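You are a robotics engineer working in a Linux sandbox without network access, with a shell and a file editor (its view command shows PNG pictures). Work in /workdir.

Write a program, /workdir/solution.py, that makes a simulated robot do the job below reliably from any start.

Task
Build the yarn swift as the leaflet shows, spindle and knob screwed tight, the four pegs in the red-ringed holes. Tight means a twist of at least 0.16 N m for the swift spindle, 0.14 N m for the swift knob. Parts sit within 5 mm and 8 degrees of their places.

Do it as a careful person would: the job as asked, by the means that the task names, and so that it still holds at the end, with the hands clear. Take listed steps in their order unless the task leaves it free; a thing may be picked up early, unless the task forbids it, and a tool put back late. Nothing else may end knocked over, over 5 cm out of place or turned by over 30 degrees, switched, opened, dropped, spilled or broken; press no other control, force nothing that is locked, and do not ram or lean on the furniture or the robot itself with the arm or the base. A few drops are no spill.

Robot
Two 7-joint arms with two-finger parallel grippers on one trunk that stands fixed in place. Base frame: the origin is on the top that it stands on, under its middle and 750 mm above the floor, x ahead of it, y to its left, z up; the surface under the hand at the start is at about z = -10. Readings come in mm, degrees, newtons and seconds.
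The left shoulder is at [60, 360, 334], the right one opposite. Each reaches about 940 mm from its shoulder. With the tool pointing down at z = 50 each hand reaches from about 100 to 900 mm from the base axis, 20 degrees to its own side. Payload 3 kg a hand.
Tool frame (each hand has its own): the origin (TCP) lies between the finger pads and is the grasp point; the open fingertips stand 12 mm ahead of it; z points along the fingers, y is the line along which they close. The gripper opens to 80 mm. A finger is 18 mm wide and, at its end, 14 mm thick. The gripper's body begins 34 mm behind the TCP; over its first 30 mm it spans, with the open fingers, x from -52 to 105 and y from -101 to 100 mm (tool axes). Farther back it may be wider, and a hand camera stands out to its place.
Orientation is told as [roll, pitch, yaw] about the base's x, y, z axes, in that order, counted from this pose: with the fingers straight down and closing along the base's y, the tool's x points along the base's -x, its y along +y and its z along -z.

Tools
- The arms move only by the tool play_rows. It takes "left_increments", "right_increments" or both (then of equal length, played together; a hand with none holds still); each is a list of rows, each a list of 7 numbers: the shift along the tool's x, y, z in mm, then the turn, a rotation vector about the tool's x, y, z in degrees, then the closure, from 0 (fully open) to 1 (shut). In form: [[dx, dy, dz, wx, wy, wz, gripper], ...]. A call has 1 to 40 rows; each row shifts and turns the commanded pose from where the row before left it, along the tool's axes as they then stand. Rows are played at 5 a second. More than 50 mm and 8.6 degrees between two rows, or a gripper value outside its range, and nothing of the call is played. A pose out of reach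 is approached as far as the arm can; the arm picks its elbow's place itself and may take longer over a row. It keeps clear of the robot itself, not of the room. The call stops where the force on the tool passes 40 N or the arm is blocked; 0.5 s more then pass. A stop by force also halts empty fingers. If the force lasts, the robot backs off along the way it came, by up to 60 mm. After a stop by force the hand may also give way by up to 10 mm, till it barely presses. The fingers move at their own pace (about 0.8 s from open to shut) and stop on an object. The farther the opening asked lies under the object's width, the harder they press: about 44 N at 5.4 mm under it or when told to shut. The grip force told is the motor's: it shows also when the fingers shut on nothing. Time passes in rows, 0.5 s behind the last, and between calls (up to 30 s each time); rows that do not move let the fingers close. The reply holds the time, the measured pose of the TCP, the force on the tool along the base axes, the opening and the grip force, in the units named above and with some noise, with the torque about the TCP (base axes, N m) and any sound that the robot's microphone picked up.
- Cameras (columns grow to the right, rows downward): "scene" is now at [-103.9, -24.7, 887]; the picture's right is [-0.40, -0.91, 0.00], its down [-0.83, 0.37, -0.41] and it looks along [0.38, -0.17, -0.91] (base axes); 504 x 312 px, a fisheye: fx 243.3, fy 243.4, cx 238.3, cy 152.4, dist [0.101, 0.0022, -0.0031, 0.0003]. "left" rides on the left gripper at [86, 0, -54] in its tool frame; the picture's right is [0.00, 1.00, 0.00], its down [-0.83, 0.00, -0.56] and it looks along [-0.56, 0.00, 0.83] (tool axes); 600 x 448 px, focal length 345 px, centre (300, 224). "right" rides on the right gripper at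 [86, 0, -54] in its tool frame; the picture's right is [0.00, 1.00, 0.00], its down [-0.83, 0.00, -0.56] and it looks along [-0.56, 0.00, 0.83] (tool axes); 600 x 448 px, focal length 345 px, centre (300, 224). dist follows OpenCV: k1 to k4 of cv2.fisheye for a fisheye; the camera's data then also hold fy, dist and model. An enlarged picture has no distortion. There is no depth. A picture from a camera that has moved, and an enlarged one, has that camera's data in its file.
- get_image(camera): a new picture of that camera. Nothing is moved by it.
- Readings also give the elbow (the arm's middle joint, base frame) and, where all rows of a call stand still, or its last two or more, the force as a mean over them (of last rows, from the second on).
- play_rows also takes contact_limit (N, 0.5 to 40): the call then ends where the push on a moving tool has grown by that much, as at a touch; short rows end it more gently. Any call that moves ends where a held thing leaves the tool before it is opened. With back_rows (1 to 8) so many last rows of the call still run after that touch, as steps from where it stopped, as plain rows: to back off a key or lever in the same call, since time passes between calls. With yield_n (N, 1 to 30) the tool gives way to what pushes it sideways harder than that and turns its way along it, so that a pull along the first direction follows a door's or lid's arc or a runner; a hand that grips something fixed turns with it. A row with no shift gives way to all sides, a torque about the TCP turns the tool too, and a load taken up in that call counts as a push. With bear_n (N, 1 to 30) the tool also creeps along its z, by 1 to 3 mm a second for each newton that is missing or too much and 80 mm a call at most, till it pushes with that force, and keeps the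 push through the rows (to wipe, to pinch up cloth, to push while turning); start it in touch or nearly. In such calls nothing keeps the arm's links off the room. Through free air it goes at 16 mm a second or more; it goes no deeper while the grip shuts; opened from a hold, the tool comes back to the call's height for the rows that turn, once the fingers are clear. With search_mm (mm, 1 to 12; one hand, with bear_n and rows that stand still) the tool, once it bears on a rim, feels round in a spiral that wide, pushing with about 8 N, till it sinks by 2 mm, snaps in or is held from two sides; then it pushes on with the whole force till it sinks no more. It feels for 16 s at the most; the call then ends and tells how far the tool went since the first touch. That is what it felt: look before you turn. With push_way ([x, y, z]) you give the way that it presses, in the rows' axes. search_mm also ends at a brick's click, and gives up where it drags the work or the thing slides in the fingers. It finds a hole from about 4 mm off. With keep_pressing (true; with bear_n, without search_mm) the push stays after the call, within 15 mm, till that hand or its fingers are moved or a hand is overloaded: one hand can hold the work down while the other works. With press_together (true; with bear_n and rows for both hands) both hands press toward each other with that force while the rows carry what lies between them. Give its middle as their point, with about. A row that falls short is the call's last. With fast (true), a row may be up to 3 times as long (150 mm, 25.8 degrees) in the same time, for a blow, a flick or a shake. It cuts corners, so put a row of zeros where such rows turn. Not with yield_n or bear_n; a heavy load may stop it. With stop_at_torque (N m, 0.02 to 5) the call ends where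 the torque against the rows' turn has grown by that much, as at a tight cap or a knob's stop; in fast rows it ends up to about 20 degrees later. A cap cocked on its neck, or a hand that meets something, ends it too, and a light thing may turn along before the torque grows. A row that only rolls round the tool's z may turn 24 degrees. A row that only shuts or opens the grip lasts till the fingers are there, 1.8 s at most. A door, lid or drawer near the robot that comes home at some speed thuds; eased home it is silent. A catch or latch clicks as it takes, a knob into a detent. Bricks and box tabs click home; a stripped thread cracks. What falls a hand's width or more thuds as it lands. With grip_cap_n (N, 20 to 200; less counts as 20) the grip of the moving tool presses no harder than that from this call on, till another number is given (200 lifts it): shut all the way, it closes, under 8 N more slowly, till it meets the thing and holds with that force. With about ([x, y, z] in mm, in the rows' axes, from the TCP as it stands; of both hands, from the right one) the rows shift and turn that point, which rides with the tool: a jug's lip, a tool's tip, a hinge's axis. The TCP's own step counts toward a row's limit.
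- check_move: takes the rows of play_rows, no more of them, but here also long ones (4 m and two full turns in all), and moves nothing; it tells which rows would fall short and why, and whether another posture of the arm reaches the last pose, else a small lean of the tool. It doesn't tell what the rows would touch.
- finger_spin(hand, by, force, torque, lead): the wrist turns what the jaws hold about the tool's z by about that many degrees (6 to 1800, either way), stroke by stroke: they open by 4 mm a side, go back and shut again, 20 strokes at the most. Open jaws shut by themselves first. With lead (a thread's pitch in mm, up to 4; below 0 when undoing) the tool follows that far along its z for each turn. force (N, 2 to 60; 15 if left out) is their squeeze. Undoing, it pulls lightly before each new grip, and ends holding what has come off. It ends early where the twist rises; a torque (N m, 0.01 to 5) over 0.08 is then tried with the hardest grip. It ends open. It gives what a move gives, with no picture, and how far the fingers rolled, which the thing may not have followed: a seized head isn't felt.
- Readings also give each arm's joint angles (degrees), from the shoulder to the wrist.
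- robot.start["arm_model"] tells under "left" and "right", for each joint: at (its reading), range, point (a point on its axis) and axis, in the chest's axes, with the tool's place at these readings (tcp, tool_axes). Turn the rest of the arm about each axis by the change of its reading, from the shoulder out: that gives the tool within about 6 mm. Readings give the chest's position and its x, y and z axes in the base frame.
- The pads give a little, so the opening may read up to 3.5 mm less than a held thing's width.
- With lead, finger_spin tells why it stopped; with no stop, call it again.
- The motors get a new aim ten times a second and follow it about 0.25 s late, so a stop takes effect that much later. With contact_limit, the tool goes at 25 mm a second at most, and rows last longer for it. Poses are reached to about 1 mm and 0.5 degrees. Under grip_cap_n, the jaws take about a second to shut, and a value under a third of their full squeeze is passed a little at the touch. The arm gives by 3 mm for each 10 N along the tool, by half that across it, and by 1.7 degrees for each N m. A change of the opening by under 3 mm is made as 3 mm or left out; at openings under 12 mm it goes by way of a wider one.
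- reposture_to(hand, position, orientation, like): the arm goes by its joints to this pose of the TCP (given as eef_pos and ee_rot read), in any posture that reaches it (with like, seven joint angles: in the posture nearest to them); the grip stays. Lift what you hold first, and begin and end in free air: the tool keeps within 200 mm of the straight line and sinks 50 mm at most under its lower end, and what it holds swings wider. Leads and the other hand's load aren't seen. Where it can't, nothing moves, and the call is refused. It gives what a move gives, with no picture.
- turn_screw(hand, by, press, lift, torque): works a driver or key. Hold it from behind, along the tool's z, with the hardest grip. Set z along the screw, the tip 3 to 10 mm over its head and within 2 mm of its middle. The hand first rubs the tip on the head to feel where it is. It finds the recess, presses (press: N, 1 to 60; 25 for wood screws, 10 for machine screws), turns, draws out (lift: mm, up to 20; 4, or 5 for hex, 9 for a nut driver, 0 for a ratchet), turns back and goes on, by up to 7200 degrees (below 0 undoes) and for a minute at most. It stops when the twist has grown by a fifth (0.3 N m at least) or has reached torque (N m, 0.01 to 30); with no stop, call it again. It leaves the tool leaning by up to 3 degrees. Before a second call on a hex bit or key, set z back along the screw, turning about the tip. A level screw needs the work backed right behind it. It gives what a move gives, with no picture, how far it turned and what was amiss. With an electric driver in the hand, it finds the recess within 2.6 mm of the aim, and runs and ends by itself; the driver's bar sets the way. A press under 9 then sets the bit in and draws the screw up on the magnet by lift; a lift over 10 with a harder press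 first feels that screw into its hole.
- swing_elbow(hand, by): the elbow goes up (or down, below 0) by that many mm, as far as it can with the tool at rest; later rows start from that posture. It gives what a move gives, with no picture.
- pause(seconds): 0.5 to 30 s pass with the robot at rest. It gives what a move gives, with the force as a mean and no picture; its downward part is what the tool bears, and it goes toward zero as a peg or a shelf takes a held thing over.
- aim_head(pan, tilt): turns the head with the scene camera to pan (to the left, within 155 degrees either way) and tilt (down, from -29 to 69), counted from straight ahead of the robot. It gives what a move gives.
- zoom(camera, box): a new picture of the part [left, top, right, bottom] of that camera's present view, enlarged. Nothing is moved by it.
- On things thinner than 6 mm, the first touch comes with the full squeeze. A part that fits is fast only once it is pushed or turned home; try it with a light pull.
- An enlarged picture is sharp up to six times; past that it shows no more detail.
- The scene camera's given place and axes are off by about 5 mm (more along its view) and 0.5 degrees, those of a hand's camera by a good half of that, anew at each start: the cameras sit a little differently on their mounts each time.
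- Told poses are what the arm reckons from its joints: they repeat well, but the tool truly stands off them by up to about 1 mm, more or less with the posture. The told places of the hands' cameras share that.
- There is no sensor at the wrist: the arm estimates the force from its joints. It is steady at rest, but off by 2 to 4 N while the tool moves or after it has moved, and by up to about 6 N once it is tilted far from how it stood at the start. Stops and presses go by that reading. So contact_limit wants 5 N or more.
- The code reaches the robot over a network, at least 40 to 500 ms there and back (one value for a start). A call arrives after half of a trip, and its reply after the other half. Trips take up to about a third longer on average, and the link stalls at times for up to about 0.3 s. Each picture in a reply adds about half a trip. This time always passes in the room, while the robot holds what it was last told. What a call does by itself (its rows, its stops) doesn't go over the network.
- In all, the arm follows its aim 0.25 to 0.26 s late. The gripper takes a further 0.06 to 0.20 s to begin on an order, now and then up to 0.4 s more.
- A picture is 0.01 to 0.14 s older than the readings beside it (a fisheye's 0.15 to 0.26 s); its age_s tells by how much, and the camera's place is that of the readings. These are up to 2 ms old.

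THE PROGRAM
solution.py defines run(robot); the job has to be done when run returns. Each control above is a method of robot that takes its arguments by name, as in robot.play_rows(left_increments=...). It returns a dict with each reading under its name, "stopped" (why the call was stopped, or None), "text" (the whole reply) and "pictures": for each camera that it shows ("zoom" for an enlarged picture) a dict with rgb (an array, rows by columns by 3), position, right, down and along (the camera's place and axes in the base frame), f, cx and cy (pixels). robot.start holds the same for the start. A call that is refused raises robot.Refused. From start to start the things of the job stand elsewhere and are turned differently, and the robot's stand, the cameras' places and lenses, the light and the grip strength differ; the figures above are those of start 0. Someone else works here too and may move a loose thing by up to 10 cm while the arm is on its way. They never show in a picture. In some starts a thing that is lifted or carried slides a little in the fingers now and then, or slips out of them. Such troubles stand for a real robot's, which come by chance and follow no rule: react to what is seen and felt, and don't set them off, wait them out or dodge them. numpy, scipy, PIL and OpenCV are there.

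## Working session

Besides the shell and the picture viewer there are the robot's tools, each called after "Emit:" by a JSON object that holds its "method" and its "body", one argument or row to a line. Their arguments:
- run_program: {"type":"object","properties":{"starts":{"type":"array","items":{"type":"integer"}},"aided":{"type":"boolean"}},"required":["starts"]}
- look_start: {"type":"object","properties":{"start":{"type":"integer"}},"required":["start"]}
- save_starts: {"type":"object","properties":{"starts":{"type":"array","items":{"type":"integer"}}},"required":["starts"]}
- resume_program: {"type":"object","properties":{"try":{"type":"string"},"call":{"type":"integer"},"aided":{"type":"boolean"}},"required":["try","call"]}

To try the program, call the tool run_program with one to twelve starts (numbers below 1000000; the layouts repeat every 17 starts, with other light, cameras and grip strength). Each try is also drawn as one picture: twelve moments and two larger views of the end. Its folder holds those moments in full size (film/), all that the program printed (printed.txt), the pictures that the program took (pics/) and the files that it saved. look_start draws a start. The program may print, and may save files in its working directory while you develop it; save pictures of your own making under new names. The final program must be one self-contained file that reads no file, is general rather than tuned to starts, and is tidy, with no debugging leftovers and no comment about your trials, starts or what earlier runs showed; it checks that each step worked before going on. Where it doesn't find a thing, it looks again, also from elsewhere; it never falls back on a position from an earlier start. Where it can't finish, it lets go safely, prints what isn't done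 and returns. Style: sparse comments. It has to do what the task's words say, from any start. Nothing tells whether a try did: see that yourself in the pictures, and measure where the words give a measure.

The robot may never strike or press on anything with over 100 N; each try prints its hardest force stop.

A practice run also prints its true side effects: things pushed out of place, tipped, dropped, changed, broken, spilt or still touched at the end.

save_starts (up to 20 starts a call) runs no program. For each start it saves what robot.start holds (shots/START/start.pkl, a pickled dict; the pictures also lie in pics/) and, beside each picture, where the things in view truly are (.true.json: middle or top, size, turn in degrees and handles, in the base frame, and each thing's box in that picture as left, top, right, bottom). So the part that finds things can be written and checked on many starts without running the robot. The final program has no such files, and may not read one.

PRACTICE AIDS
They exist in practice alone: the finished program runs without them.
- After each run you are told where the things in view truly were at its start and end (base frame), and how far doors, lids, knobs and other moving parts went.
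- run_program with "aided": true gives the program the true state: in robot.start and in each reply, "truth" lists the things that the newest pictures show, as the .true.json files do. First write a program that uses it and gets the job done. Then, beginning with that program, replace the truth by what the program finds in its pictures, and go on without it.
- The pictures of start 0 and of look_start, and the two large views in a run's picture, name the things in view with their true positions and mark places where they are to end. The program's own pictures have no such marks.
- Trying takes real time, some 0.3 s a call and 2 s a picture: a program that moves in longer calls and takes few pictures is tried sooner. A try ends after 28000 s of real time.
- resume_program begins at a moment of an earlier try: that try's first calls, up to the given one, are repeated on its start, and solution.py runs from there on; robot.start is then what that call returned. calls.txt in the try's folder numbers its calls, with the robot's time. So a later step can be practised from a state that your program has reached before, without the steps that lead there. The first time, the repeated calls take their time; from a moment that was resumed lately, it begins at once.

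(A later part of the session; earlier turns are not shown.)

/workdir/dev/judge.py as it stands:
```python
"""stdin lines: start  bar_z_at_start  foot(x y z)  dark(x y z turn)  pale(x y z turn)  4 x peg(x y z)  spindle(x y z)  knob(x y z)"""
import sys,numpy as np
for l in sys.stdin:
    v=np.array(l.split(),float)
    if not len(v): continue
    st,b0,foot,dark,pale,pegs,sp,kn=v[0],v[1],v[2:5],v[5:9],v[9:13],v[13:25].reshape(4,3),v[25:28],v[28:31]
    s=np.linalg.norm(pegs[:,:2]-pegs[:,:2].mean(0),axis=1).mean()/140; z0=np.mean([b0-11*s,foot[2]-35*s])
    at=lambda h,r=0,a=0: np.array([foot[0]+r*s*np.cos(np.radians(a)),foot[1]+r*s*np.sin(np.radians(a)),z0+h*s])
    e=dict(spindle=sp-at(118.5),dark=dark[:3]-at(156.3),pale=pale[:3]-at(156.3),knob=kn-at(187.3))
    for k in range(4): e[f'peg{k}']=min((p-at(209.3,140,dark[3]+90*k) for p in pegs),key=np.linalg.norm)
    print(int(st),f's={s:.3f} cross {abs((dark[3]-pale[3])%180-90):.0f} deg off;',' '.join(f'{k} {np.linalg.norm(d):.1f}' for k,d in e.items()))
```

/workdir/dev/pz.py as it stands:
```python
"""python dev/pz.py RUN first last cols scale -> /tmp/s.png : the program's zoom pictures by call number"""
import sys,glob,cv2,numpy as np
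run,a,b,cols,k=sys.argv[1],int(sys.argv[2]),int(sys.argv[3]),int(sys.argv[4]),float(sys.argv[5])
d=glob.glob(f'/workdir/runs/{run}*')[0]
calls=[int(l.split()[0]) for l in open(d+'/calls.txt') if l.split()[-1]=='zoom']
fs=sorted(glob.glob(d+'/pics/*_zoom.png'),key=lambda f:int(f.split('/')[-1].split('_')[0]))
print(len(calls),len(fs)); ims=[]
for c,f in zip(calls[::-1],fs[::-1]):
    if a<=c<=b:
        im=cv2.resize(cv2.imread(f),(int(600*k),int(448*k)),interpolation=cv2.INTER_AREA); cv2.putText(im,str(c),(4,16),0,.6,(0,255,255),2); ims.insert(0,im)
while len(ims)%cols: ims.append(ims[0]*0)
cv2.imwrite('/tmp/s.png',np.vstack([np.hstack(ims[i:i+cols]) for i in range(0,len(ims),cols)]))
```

Emit:
{"method": "run_program", "body": {
  "starts": [318,319,320,321,322,323,324,325,326,327,328,329]
}}

```text
start 318: the program ran to its end; ended at 1262 s after 633 calls; force stops 0; side effects: none; picture: runs/109_start318/film.png
truly, at the start (base frame, mm): limestone swift foot middle [311.0, 92.0, 28.0], turned -90.0 degrees; brass washer middle [360.0, -97.0, 18.0], turned -81.0 degrees; dark swift arm middle [322.0, 238.0, 3.0], turned -6.0 degrees; pale swift arm middle [544.0, 364.0, 3.0], turned 4.0 degrees; skein peg middle [239.0, -98.0, 56.0], turned -122.0 degrees; skein peg middle [211.0, -141.0, 56.0], turned -122.0 degrees; skein peg middle [184.0, -185.0, 56.0], turned -122.0 degrees; skein peg middle [156.0, -228.0, 56.0], turned -122.0 degrees; swift spindle middle [464.0, -187.0, 10.0], turned 93.0 degrees; swift knob middle [539.0, 60.0, 10.0], turned -107.0 degrees; leaflet middle [740.0, -191.0, 118.0], turned -91.0 degrees; washer block middle [360.0, -97.0, 8.0], turned -81.0 degrees
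truly, at the end (base frame, mm): limestone swift foot middle [311.0, 92.0, 28.0], turned -91.0 degrees; dark swift arm middle [310.0, 92.0, 152.0], turned -61.0 degrees; pale swift arm middle [311.0, 92.0, 152.0], turned 29.0 degrees; skein peg middle [241.0, 216.0, 206.0], turned 178.0 degrees; skein peg middle [187.0, 23.0, 206.0], turned -32.0 degrees; skein peg middle [380.0, -33.0, 206.0], turned -3.0 degrees; skein peg middle [436.0, 162.0, 206.0], turned -93.0 degrees; swift spindle middle [311.0, 92.0, 113.0], turned 15.0 degrees; swift knob middle [311.0, 92.0, 184.0], turned -112.0 degrees
The spindle is tight: it withstands 0.29 N m.
The knob is tight: it withstands 0.26 N m.
The swift is built.

start 319: the program ran to its end; ended at 3392 s after 1871 calls; force stops 0; side effects: none; picture: runs/109_start319/film.png
truly, at the start (base frame, mm): limestone swift foot middle [387.0, 166.0, 26.0], turned -174.0 degrees; brass washer middle [400.0, 4.0, 17.0], turned -129.0 degrees; dark swift arm middle [443.0, 288.0, 3.0], turned -3.0 degrees; pale swift arm middle [467.0, 454.0, 3.0], turned 24.0 degrees; skein peg middle [338.0, -193.0, 52.0], turned -111.0 degrees; skein peg middle [322.0, -237.0, 52.0], turned -111.0 degrees; skein peg middle [305.0, -280.0, 52.0], turned -111.0 degrees; skein peg middle [289.0, -324.0, 52.0], turned -111.0 degrees; swift spindle middle [239.0, 91.0, 10.0], turned -132.0 degrees; swift knob middle [291.0, -112.0, 10.0], turned -115.0 degrees; leaflet middle [571.0, -221.0, 136.0], turned -90.0 degrees; washer block middle [400.0, 4.0, 8.0], turned -129.0 degrees; peg block middle [314.0, -259.0, 3.0], turned -111.0 degrees
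truly, at the end (base frame, mm): limestone swift foot middle [382.0, 171.0, 26.0], turned -179.0 degrees; dark swift arm middle [382.0, 171.0, 139.0], turned -94.0 degrees; pale swift arm middle [382.0, 171.0, 139.0], turned 175.0 degrees; skein peg middle [338.0, -193.0, 52.0], turned -111.0 degrees; skein peg middle [322.0, -237.0, 52.0], turned -111.0 degrees; skein peg middle [305.0, -280.0, 52.0], turned -111.0 degrees; skein peg middle [289.0, -324.0, 52.0], turned -111.0 degrees; swift spindle middle [382.0, 171.0, 104.0], turned 166.0 degrees; swift knob middle [382.0, 171.0, 173.0], turned 88.0 degrees
The spindle is tight: it withstands 0.25 N m.
Trying again: the swift is not where it was.
Trying again: the swift is not where it was.
Trying again: the swift is not where it was.
Trying again: the swift is not where it was.
Trying again: the swift is not where it was.
Trying again: the swift is not where it was.
Trying again: the swift is not where it was.
Trying again: the swift is not where it was.
Trying again: the swift is not where it was.
Trying again: the swift is not where it was.
Trying again: the swift is not where it was.
Trying again: the left hand did not get through.
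The pale arm has left the left hand.
Trying again: the swift is not where it was.
Trying again: the swift is not where it was.
Trying again: the knob has come off its thread.
Trying again: the knob slipped out.
The knob has left the left hand.
Trying again: the knob is not seen where it was.
Trying again: the knob was not found.
Trying again: the knob was not found.
Trying again: the knob was not found.
Trying again: the knob was not found.
Trying again: the knob was not found.
Trying again: the knob was not found.
Trying again: the knob was not found.
Stopped: the knob was not found. Not fitted: knob, peg, peg, peg, peg.

start 320: the program ran to its end; ended at 977 s after 595 calls; force stops 0; side effects: none; picture: runs/109_start320/film.png
truly, at the start (base frame, mm): limestone swift foot middle [408.0, -63.0, 34.0], turned -21.0 degrees; brass washer middle [364.0, -263.0, 25.0], turned -89.0 degrees; dark swift arm middle [358.0, 92.0, 10.0], turned 4.0 degrees; pale swift arm middle [194.0, 163.0, 10.0], turned 179.0 degrees; skein peg middle [205.0, -288.0, 63.0], turned -68.0 degrees; skein peg middle [224.0, -336.0, 63.0], turned -68.0 degrees; skein peg middle [243.0, -383.0, 63.0], turned -68.0 degrees; skein peg middle [262.0, -430.0, 63.0], turned -68.0 degrees; swift spindle middle [470.0, -257.0, 17.0], turned -135.0 degrees; swift knob middle [122.0, -64.0, 17.0], turned -157.0 degrees; leaflet middle [668.0, -418.0, 141.0], turned -89.0 degrees; washer block middle [364.0, -263.0, 15.0], turned -89.0 degrees; peg block middle [233.0, -359.0, 9.0], turned -68.0 degrees
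truly, at the end (base frame, mm): limestone swift foot middle [408.0, -63.0, 34.0], turned -20.0 degrees; dark swift arm middle [408.0, -63.0, 158.0], turned 60.0 degrees; pale swift arm middle [408.0, -63.0, 158.0], turned 151.0 degrees; skein peg middle [478.0, 59.0, 212.0], turned 21.0 degrees; skein peg middle [286.0, 5.0, 212.0], turned 22.0 degrees; skein peg middle [531.0, -132.0, 212.0], turned -97.0 degrees; skein peg middle [338.0, -185.0, 212.0], turned -9.0 degrees; swift spindle middle [408.0, -63.0, 119.0], turned 145.0 degrees; swift knob middle [408.0, -63.0, 189.0], turned -28.0 degrees
The spindle is tight: it withstands 0.53 N m.
The knob is tight: it withstands 0.20 N m.
The swift is built.

start 321: the program ran to its end; ended at 1116 s after 758 calls; force stops 0; side effects: none; picture: runs/109_start321/film.png
truly, at the start (base frame, mm): limestone swift foot middle [357.0, 243.0, 35.0], turned 98.0 degrees; brass washer middle [350.0, 65.0, 26.0], turned -93.0 degrees; dark swift arm middle [373.0, 382.0, 11.0], turned 5.0 degrees; pale swift arm middle [295.0, 516.0, 11.0], turned -179.0 degrees; skein peg middle [147.0, -7.0, 64.0], turned -79.0 degrees; skein peg middle [157.0, -58.0, 64.0], turned -79.0 degrees; skein peg middle [167.0, -108.0, 64.0], turned -79.0 degrees; skein peg middle [176.0, -159.0, 64.0], turned -79.0 degrees; swift spindle middle [361.0, -59.0, 18.0], turned -107.0 degrees; swift knob middle [196.0, 253.0, 18.0], turned 179.0 degrees; leaflet middle [621.0, -176.0, 126.0], turned -72.0 degrees; washer block middle [350.0, 65.0, 16.0], turned -93.0 degrees
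truly, at the end (base frame, mm): limestone swift foot middle [357.0, 243.0, 35.0], turned 98.0 degrees; dark swift arm middle [356.0, 242.0, 160.0], turned -30.0 degrees; pale swift arm middle [356.0, 243.0, 160.0], turned -120.0 degrees; skein peg middle [233.0, 315.0, 215.0], turned -110.0 degrees; skein peg middle [428.0, 366.0, 215.0], turned 12.0 degrees; skein peg middle [480.0, 170.0, 215.0], turned 99.0 degrees; skein peg middle [284.0, 120.0, 215.0], turned -167.0 degrees; swift spindle middle [357.0, 243.0, 122.0], turned 35.0 degrees; swift knob middle [357.0, 243.0, 192.0], turned -136.0 degrees
Trying again: the spindle slipped out.
The spindle has left the left hand.
The spindle is tight: it withstands 0.21 N m.
The knob is tight: it withstands 0.24 N m.
The swift is built.

start 322: the program ran to its end; ended at 1052 s after 666 calls; force stops 0; side effects: none; picture: runs/109_start322/film.png
truly, at the start (base frame, mm): limestone swift foot middle [351.0, 133.0, 32.0], turned 8.0 degrees; brass washer middle [272.0, -21.0, 24.0], turned -96.0 degrees; dark swift arm middle [367.0, 294.0, 9.0], turned -179.0 degrees; pale swift arm middle [455.0, 378.0, 9.0], turned -11.0 degrees; skein peg middle [264.0, -152.0, 60.0], turned -66.0 degrees; skein peg middle [284.0, -197.0, 60.0], turned -66.0 degrees; skein peg middle [304.0, -243.0, 60.0], turned -66.0 degrees; skein peg middle [324.0, -288.0, 60.0], turned -66.0 degrees; swift spindle middle [497.0, -72.0, 16.0], turned -52.0 degrees; swift knob middle [500.0, 80.0, 16.0], turned 65.0 degrees; leaflet middle [705.0, -119.0, 134.0], turned -102.0 degrees; peg block middle [294.0, -220.0, 8.0], turned -66.0 degrees; washer block middle [272.0, -21.0, 14.0], turned -96.0 degrees
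truly, at the end (base frame, mm): limestone swift foot middle [352.0, 133.0, 32.0], turned 8.0 degrees; dark swift arm middle [351.0, 133.0, 153.0], turned -75.0 degrees; pale swift arm middle [351.0, 133.0, 153.0], turned 15.0 degrees; skein peg middle [220.0, 97.0, 206.0], turned 100.0 degrees; skein peg middle [387.0, 0.0, 205.0], turned -53.0 degrees; skein peg middle [485.0, 169.0, 205.0], turned -52.0 degrees; skein peg middle [316.0, 266.0, 206.0], turned -26.0 degrees; swift spindle middle [352.0, 133.0, 115.0], turned -135.0 degrees; swift knob middle [352.0, 133.0, 184.0], turned 40.0 degrees
The spindle is tight: it withstands 0.25 N m.
The knob is tight: it withstands 0.28 N m.
The swift is built.

start 323: the program ran to its end; ended at 1279 s after 725 calls; force stops 0; side effects: none; picture: runs/109_start323/film.png
truly, at the start (base frame, mm): limestone swift foot middle [281.0, -1.0, 27.0], turned 4.0 degrees; brass washer middle [466.0, -21.0, 18.0], turned -75.0 degrees; dark swift arm middle [333.0, 203.0, 2.0], turned 3.0 degrees; pale swift arm middle [382.0, 384.0, 2.0], turned 4.0 degrees; skein peg middle [278.0, -253.0, 57.0], turned -102.0 degrees; skein peg middle [267.0, -305.0, 57.0], turned -102.0 degrees; skein peg middle [255.0, -356.0, 57.0], turned -102.0 degrees; swift spindle middle [38.0, -211.0, 9.0], turned 63.0 degrees; swift knob middle [448.0, -295.0, 9.0], turned 8.0 degrees; peg block middle [261.0, -331.0, 1.0], turned -102.0 degrees; leaflet middle [663.0, -336.0, 127.0], turned -100.0 degrees; washer block middle [466.0, -21.0, 7.0], turned -75.0 degrees
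truly, at the end (base frame, mm): limestone swift foot middle [280.0, 0.0, 27.0], turned 4.0 degrees; brass washer middle [281.0, -1.0, 142.0], turned -76.0 degrees; dark swift arm middle [280.0, 0.0, 156.0], turned -120.0 degrees; pale swift arm middle [280.0, 0.0, 156.0], turned 150.0 degrees; skein peg middle [353.0, 127.0, 212.0], turned 45.0 degrees; skein peg middle [153.0, 74.0, 212.0], turned 18.0 degrees; skein peg middle [206.0, -129.0, 212.0], turned 166.0 degrees; skein peg middle [408.0, -73.0, 212.0], turned -164.0 degrees; swift spindle middle [280.0, 0.0, 116.0], turned -137.0 degrees; swift knob middle [280.0, 0.0, 189.0], turned 15.0 degrees
Trying again: the spindle slid in the fingers.
The spindle is tight: it withstands 0.25 N m.
Trying again: the dark arm is not seen in the hand.
The dark arm has left the right hand.
The knob is tight: it withstands 0.42 N m.
The swift is built.

start 324: the program ran to its end; ended at 1187 s after 649 calls; force stops 0; side effects: none; picture: runs/109_start324/film.png
truly, at the start (base frame, mm): limestone swift foot middle [408.0, 264.0, 25.0], turned 91.0 degrees; brass washer middle [413.0, 108.0, 17.0], turned -70.0 degrees; dark swift arm middle [335.0, 427.0, 3.0], turned 13.0 degrees; pale swift arm middle [185.0, 520.0, 3.0], turned 0.0 degrees; skein peg middle [141.0, -7.0, 51.0], turned -86.0 degrees; skein peg middle [145.0, -53.0, 51.0], turned -86.0 degrees; skein peg middle [148.0, -100.0, 51.0], turned -86.0 degrees; skein peg middle [152.0, -146.0, 51.0], turned -86.0 degrees; swift spindle middle [387.0, -139.0, 10.0], turned 60.0 degrees; swift knob middle [234.0, 188.0, 10.0], turned 67.0 degrees; leaflet middle [658.0, 146.0, 119.0], turned -82.0 degrees; washer block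 middle [413.0, 108.0, 8.0], turned -70.0 degrees
truly, at the end (base frame, mm): limestone swift foot middle [408.0, 264.0, 25.0], turned 91.0 degrees; dark swift arm middle [408.0, 264.0, 138.0], turned -40.0 degrees; pale swift arm middle [408.0, 264.0, 138.0], turned 50.0 degrees; skein peg middle [311.0, 346.0, 188.0], turned 143.0 degrees; skein peg middle [491.0, 363.0, 187.0], turned -157.0 degrees; skein peg middle [507.0, 181.0, 187.0], turned 173.0 degrees; skein peg middle [326.0, 166.0, 187.0], turned 143.0 degrees; swift spindle middle [408.0, 264.0, 103.0], turned -18.0 degrees; swift knob middle [408.0, 264.0, 167.0], turned -56.0 degrees
The spindle is tight: it withstands 0.22 N m.
Trying again: the pale arm slipped out.
The pale arm has left the left hand.
The knob is tight: it withstands 0.20 N m.
Trying again: the swift is not where it was.
The swift is built.

start 325: the program ran to its end; ended at 1135 s after 665 calls; force stops 0; side effects: none; picture: runs/109_start325/film.png
truly, at the start (base frame, mm): limestone swift foot middle [361.0, 22.0, 30.0], turned 120.0 degrees; brass washer middle [178.0, -97.0, 21.0], turned -131.0 degrees; dark swift arm middle [410.0, 174.0, 6.0], turned -40.0 degrees; pale swift arm middle [428.0, 384.0, 6.0], turned 169.0 degrees; skein peg middle [69.0, -130.0, 58.0], turned -136.0 degrees; skein peg middle [34.0, -165.0, 58.0], turned -136.0 degrees; skein peg middle [-2.0, -200.0, 58.0], turned -136.0 degrees; skein peg middle [-37.0, -234.0, 58.0], turned -136.0 degrees; swift spindle middle [165.0, 43.0, 13.0], turned -135.0 degrees; swift knob middle [129.0, -208.0, 13.0], turned -165.0 degrees; leaflet middle [289.0, -412.0, 136.0], turned -123.0 degrees; washer block middle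 [178.0, -97.0, 11.0], turned -131.0 degrees
truly, at the end (base frame, mm): limestone swift foot middle [361.0, 21.0, 30.0], turned 120.0 degrees; brass washer middle [361.0, 21.0, 137.0], turned 19.0 degrees; dark swift arm middle [360.0, 22.0, 150.0], turned -105.0 degrees; pale swift arm middle [360.0, 22.0, 150.0], turned 165.0 degrees; skein peg middle [228.0, 57.0, 203.0], turned -123.0 degrees; skein peg middle [395.0, 154.0, 203.0], turned -91.0 degrees; skein peg middle [325.0, -110.0, 203.0], turned 120.0 degrees; skein peg middle [493.0, -14.0, 203.0], turned 90.0 degrees; swift spindle middle [361.0, 21.0, 113.0], turned -104.0 degrees; swift knob middle [361.0, 21.0, 181.0], turned -89.0 degrees
The spindle is tight: it withstands 0.36 N m.
The knob is tight: it withstands 0.23 N m.
The swift is built.

start 326: the program ran to its end; ended at 1005 s after 637 calls; force stops 0; side effects: none; picture: runs/109_start326/film.png
truly, at the start (base frame, mm): limestone swift foot middle [357.0, 127.0, 28.0], turned 87.0 degrees; brass washer middle [272.0, -65.0, 20.0], turned -77.0 degrees; dark swift arm middle [319.0, 285.0, 6.0], turned -174.0 degrees; pale swift arm middle [368.0, 454.0, 6.0], turned 175.0 degrees; skein peg middle [90.0, -72.0, 54.0], turned -57.0 degrees; skein peg middle [116.0, -111.0, 54.0], turned -57.0 degrees; skein peg middle [141.0, -150.0, 54.0], turned -57.0 degrees; skein peg middle [167.0, -189.0, 54.0], turned -57.0 degrees; swift spindle middle [382.0, -141.0, 12.0], turned -79.0 degrees; swift knob middle [281.0, -147.0, 12.0], turned 67.0 degrees; leaflet middle [671.0, -177.0, 122.0], turned -104.0 degrees
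truly, at the end (base frame, mm): limestone swift foot middle [359.0, 128.0, 28.0], turned 86.0 degrees; dark swift arm middle [358.0, 127.0, 141.0], turned 164.0 degrees; pale swift arm middle [359.0, 127.0, 141.0], turned 74.0 degrees; skein peg middle [396.0, 250.0, 191.0], turned -44.0 degrees; skein peg middle [482.0, 91.0, 190.0], turned 17.0 degrees; skein peg middle [323.0, 4.0, 191.0], turned 46.0 degrees; skein peg middle [235.0, 162.0, 191.0], turned -5.0 degrees; swift spindle middle [359.0, 128.0, 106.0], turned -152.0 degrees; swift knob middle [359.0, 128.0, 170.0], turned -17.0 degrees
The spindle is tight: it withstands 0.38 N m.
The knob is tight: it withstands 0.20 N m.
The swift is built.

start 327: the program ran to its end; ended at 1013 s after 621 calls; force stops 0; side effects: none; picture: runs/109_start327/film.png
truly, at the start (base frame, mm): limestone swift foot middle [198.0, 162.0, 32.0], turned 159.0 degrees; brass washer middle [432.0, 9.0, 23.0], turned -58.0 degrees; dark swift arm middle [354.0, 406.0, 7.0], turned 173.0 degrees; pale swift arm middle [479.0, 548.0, 7.0], turned -177.0 degrees; skein peg middle [264.0, -20.0, 63.0], turned -85.0 degrees; skein peg middle [268.0, -74.0, 63.0], turned -85.0 degrees; skein peg middle [273.0, -128.0, 63.0], turned -85.0 degrees; skein peg middle [278.0, -182.0, 63.0], turned -85.0 degrees; swift spindle middle [405.0, -155.0, 14.0], turned -107.0 degrees; swift knob middle [188.0, -2.0, 14.0], turned -47.0 degrees; leaflet middle [688.0, -143.0, 126.0], turned -78.0 degrees; washer block middle [432.0, 9.0, 12.0], turned -58.0 degrees
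truly, at the end (base frame, mm): limestone swift foot middle [198.0, 162.0, 32.0], turned 159.0 degrees; dark swift arm middle [198.0, 162.0, 164.0], turned 76.0 degrees; pale swift arm middle [198.0, 162.0, 164.0], turned 165.0 degrees; skein peg middle [236.0, 308.0, 222.0], turned -72.0 degrees; skein peg middle [52.0, 201.0, 221.0], turned -162.0 degrees; skein peg middle [161.0, 16.0, 221.0], turned -39.0 degrees; skein peg middle [343.0, 124.0, 221.0], turned -71.0 degrees; swift spindle middle [198.0, 162.0, 123.0], turned -134.0 degrees; swift knob middle [198.0, 162.0, 197.0], turned 30.0 degrees
The spindle is tight: it withstands 0.20 N m.
The knob is tight: it withstands 0.34 N m.
The swift is built.

start 328: the program ran to its end; ended at 921 s after 605 calls; force stops 0; side effects: none; picture: runs/109_start328/film.png
truly, at the start (base frame, mm): limestone swift foot middle [386.0, 263.0, 30.0], turned -108.0 degrees; brass washer middle [450.0, 87.0, 21.0], turned -113.0 degrees; dark swift arm middle [333.0, 411.0, 5.0], turned 5.0 degrees; pale swift arm middle [383.0, 562.0, 5.0], turned 20.0 degrees; skein peg middle [160.0, 39.0, 59.0], turned -104.0 degrees; skein peg middle [147.0, -11.0, 59.0], turned -104.0 degrees; skein peg middle [135.0, -61.0, 59.0], turned -104.0 degrees; skein peg middle [122.0, -111.0, 59.0], turned -104.0 degrees; swift spindle middle [438.0, -66.0, 13.0], turned 91.0 degrees; swift knob middle [241.0, 193.0, 13.0], turned -5.0 degrees; leaflet middle [664.0, 66.0, 122.0], turned -79.0 degrees; washer block middle [450.0, 87.0, 11.0], turned -113.0 degrees
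truly, at the end (base frame, mm): limestone swift foot middle [386.0, 263.0, 30.0], turned -108.0 degrees; dark swift arm middle [385.0, 264.0, 154.0], turned -120.0 degrees; pale swift arm middle [386.0, 264.0, 154.0], turned -30.0 degrees; skein peg middle [264.0, 335.0, 209.0], turned 134.0 degrees; skein peg middle [457.0, 387.0, 209.0], turned -16.0 degrees; skein peg middle [315.0, 142.0, 209.0], turned -44.0 degrees; skein peg middle [509.0, 193.0, 209.0], turned 135.0 degrees; swift spindle middle [386.0, 263.0, 116.0], turned 14.0 degrees; swift knob middle [386.0, 263.0, 186.0], turned 97.0 degrees
The spindle is tight: it withstands 0.28 N m.
The knob is tight: it withstands 0.27 N m.
The swift is built.

start 329: the program ran to its end; ended at 1241 s after 673 calls; force stops 0; side effects: none; picture: runs/109_start329/film.png
truly, at the start (base frame, mm): limestone swift foot middle [259.0, -221.0, 28.0], turned 83.0 degrees; brass washer middle [385.0, -436.0, 20.0], turned -90.0 degrees; dark swift arm middle [359.0, -64.0, 5.0], turned 8.0 degrees; pale swift arm middle [251.0, 56.0, 5.0], turned -167.0 degrees; skein peg middle [277.0, -528.0, 56.0], turned -119.0 degrees; skein peg middle [253.0, -572.0, 56.0], turned -119.0 degrees; skein peg middle [229.0, -615.0, 56.0], turned -119.0 degrees; skein peg middle [205.0, -659.0, 56.0], turned -119.0 degrees; swift spindle middle [453.0, -250.0, 12.0], turned 175.0 degrees; swift knob middle [448.0, -554.0, 12.0], turned -109.0 degrees; washer block middle [385.0, -436.0, 10.0], turned -90.0 degrees; peg block middle [241.0, -593.0, 4.0], turned -119.0 degrees; leaflet middle [721.0, -360.0, 133.0], turned -81.0 degrees
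truly, at the end (base frame, mm): limestone swift foot middle [259.0, -221.0, 28.0], turned 83.0 degrees; brass washer middle [258.0, -220.0, 136.0], turned -56.0 degrees; dark swift arm middle [259.0, -220.0, 149.0], turned 0.0 degrees; pale swift arm middle [259.0, -220.0, 149.0], turned 90.0 degrees; skein peg middle [121.0, -221.0, 202.0], turned -28.0 degrees; skein peg middle [259.0, -81.0, 201.0], turned -31.0 degrees; skein peg middle [259.0, -358.0, 201.0], turned -152.0 degrees; skein peg middle [397.0, -219.0, 201.0], turned -121.0 degrees; swift spindle middle [259.0, -221.0, 111.0], turned 154.0 degrees; swift knob middle [259.0, -221.0, 180.0], turned 143.0 degrees
The spindle is tight: it withstands 0.27 N m.
The knob is tight: it withstands 0.27 N m.
Trying again: the right arm was stopped on its way (stopped (right hand): the held thing left the tool; the commanded pose is now the measured one).
The peg has left the right hand.
The swift is built.
```

```bash
cd /workdir; python dev/judge.py <<'E'
318 3 311 92 28 310 92 152 -61 311 92 152 29 241 216 206 187 23 206 380 -33 206 436 162 206 311 92 113 311 92 184
320 10 408 -63 34 408 -63 158 60 408 -63 158 151 478 59 212 286 5 212 531 -132 212 338 -185 212 408 -63 119 408 -63 189
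321 11 357 243 35 356 242 160 -30 356 243 160 -120 233 315 215 428 366 215 480 170 215 284 120 215 357 243 122 357 243 192
322 9 352 133 32 351 133 153 -75 351 133 153 15 220 97 206 387 0 205 485 169 205 316 266 206 352 133 115 352 133 184
323 2 280 0 27 280 0 156 -120 280 0 156 150 353 127 212 153 74 212 206 -129 212 408 -73 212 280 0 116 280 0 189
324 3 408 264 25 408 264 138 -40 408 264 138 50 311 346 188 491 363 187 507 181 187 326 166 187 408 264 103 408 264 167
325 6 361 21 30 360 22 150 -105 360 22 150 165 228 57 203 395 154 203 325 -110 203 493 -14 203 361 21 113 361 21 181
326 6 359 128 28 358 127 141 164 359 127 141 74 396 250 191 482 91 190 323 4 191 235 162 191 359 128 106 359 128 170
327 7 198 162 32 198 162 164 76 198 162 164 165 236 308 222 52 201 221 161 16 221 343 124 221 198 162 123 198 162 197
328 5 386 263 30 385 264 154 -120 386 264 154 -30 264 335 209 457 387 209 315 142 209 509 193 209 386 263 116 386 263 186
329 5 259 -221 28 259 -220 149 0 259 -220 149 90 121 -221 202 259 -81 201 259 -358 201 397 -219 201 259 -221 111 259 -221 180
E
ls runs/109_start319/pics | wc -l; grep -c "zoom\|get_image" runs/109_start319/calls.txt; python dev/pz.py 109_start319 195 330 8 .3
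```

```text
318 s=1.018 cross 0 deg off; spindle 0.2 dark 1.2 pale 0.7 knob 1.2 peg0 0.8 peg1 1.2 peg2 1.4 peg3 1.0
320 s=1.004 cross 1 deg off; spindle 1.2 dark 2.2 pale 2.2 knob 2.1 peg0 3.1 peg1 3.8 peg2 3.1 peg3 3.5
321 s=1.020 cross 0 deg off; spindle 1.5 dark 1.7 pale 1.4 knob 1.3 peg0 2.6 peg1 2.1 peg2 2.0 peg3 2.6
322 s=0.982 cross 0 deg off; spindle 0.7 dark 1.9 pale 1.9 knob 2.2 peg0 1.7 peg1 1.6 peg2 2.6 peg3 2.7
323 s=1.053 cross 0 deg off; spindle 1.0 dark 1.2 pale 1.2 knob 1.5 peg0 2.0 peg1 1.6 peg2 1.7 peg3 1.5
324 s=0.916 cross 0 deg off; spindle 1.5 dark 1.8 pale 1.8 knob 2.4 peg0 2.4 peg1 2.4 peg2 3.5 peg3 2.3
325 s=0.978 cross 0 deg off; spindle 1.6 dark 2.2 pale 2.2 knob 2.4 peg0 3.2 peg1 2.9 peg2 3.3 peg3 3.0
326 s=0.917 cross 0 deg off; spindle 1.4 dark 2.2 pale 2.0 knob 2.3 peg0 3.5 peg1 3.2 peg2 2.7 peg3 3.8
327 s=1.076 cross 1 deg off; spindle 0.8 dark 1.1 pale 1.1 knob 0.7 peg0 2.6 peg1 2.8 peg2 1.2 peg3 2.2
328 s=1.011 cross 0 deg off; spindle 1.9 dark 2.2 pale 2.0 knob 2.3 peg0 3.5 peg1 3.2 peg2 3.4 peg3 3.4
329 s=0.988 cross 0 deg off; spindle 0.2 dark 1.3 pale 1.3 knob 1.3 peg0 2.1 peg1 1.8 peg2 1.5 peg3 1.4
1282
638
614 614
```

View /workdir/runs/109_start319/film.png

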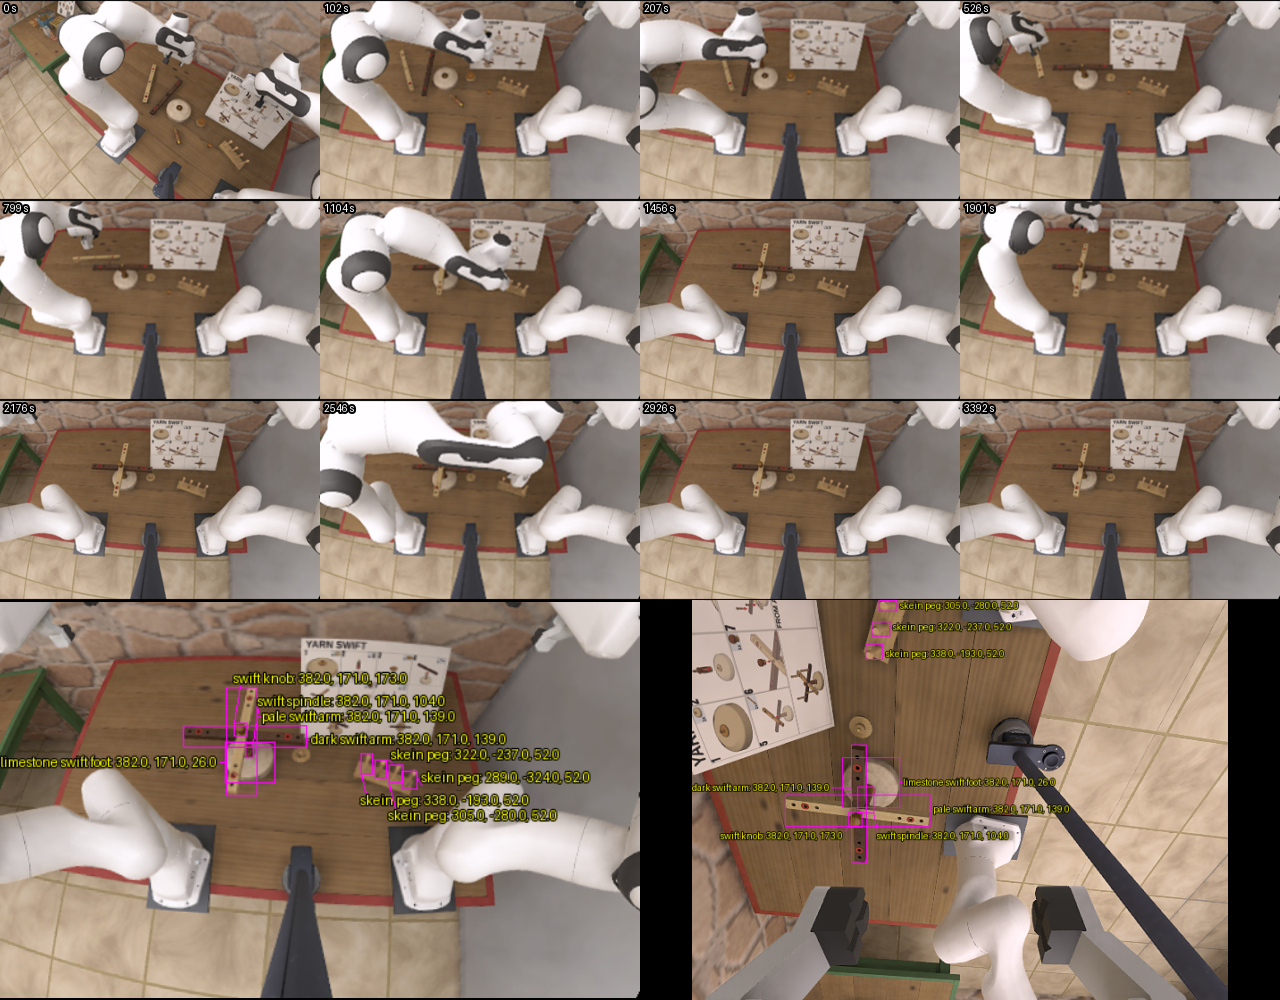

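View /tmp/s.png

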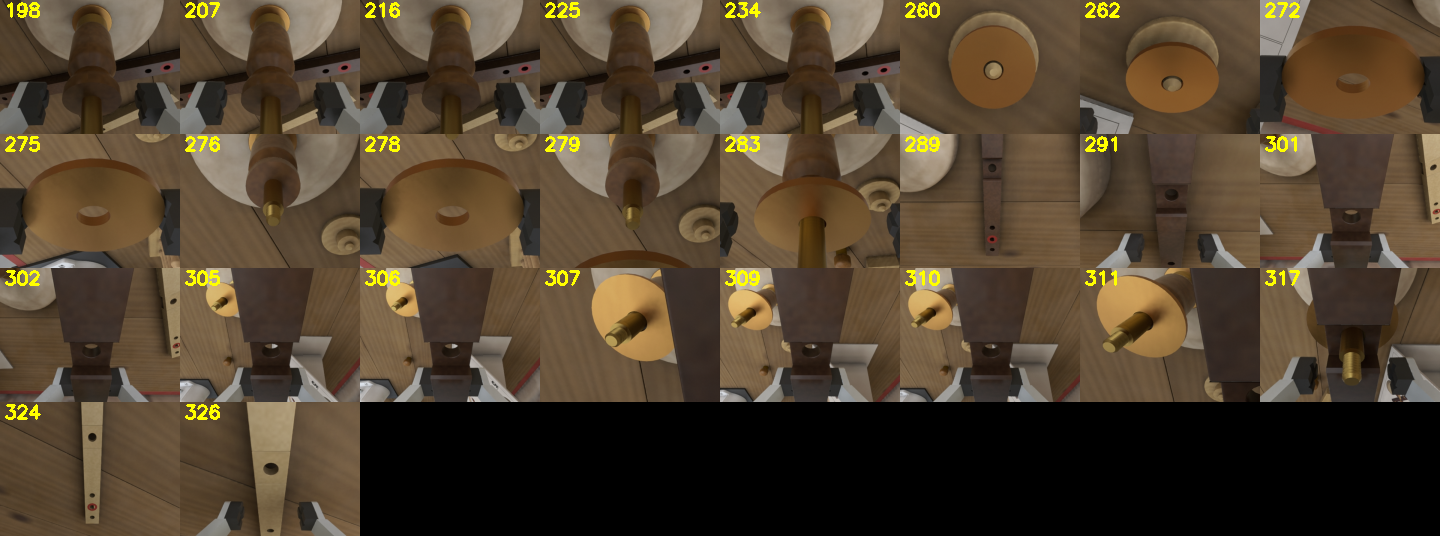

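```bash
cd /workdir; python dev/pz.py 109_start319 327 420 5 .48; cp /tmp/s.png /tmp/s1.png; awk '$2>1020 && $2<1330 && $4=="zoom"{printf "%s:%s ",$1,$2}' runs/109_start319/calls.txt
```

```text
614 614
709:1020.1 710:1020.3 711:1020.4 712:1020.5 713:1020.7 714:1020.8 715:1021.0 717:1026.0 721:1030.8 722:1031.0 724:1033.3 728:1039.5 734:1048.7 735:1048.8 736:1049.0 737:1049.1 738:1049.2 739:1049.4 740:1049.5 742:1054.5 746:1059.1 747:1059.3 749:1062.0 750:1062.2 756:1075.5 762:1084.0 764:1090.5 774:1103.6 775:1103.8 778:1107.2 779:1107.4 781:1111.3 782:1111.5 792:1132.2 798:1142.8 800:1149.4 814:1167.9 821:1176.5 825:1197.5 826:1197.8 827:1202.0 830:1208.4 831:1208.8 838:1219.0 839:1219.1 840:1219.3 841:1219.4 842:1219.6 843:1219.7 844:1219.9 849:1238.5 850:1238.8 851:1242.6 852:1243.0 856:1248.2 860:1265.3 861:1265.7 864:1272.5 872:1294.0 873:1294.4 874:1298.8 883:1311.2 884:1311.6 893:1327.9 
```

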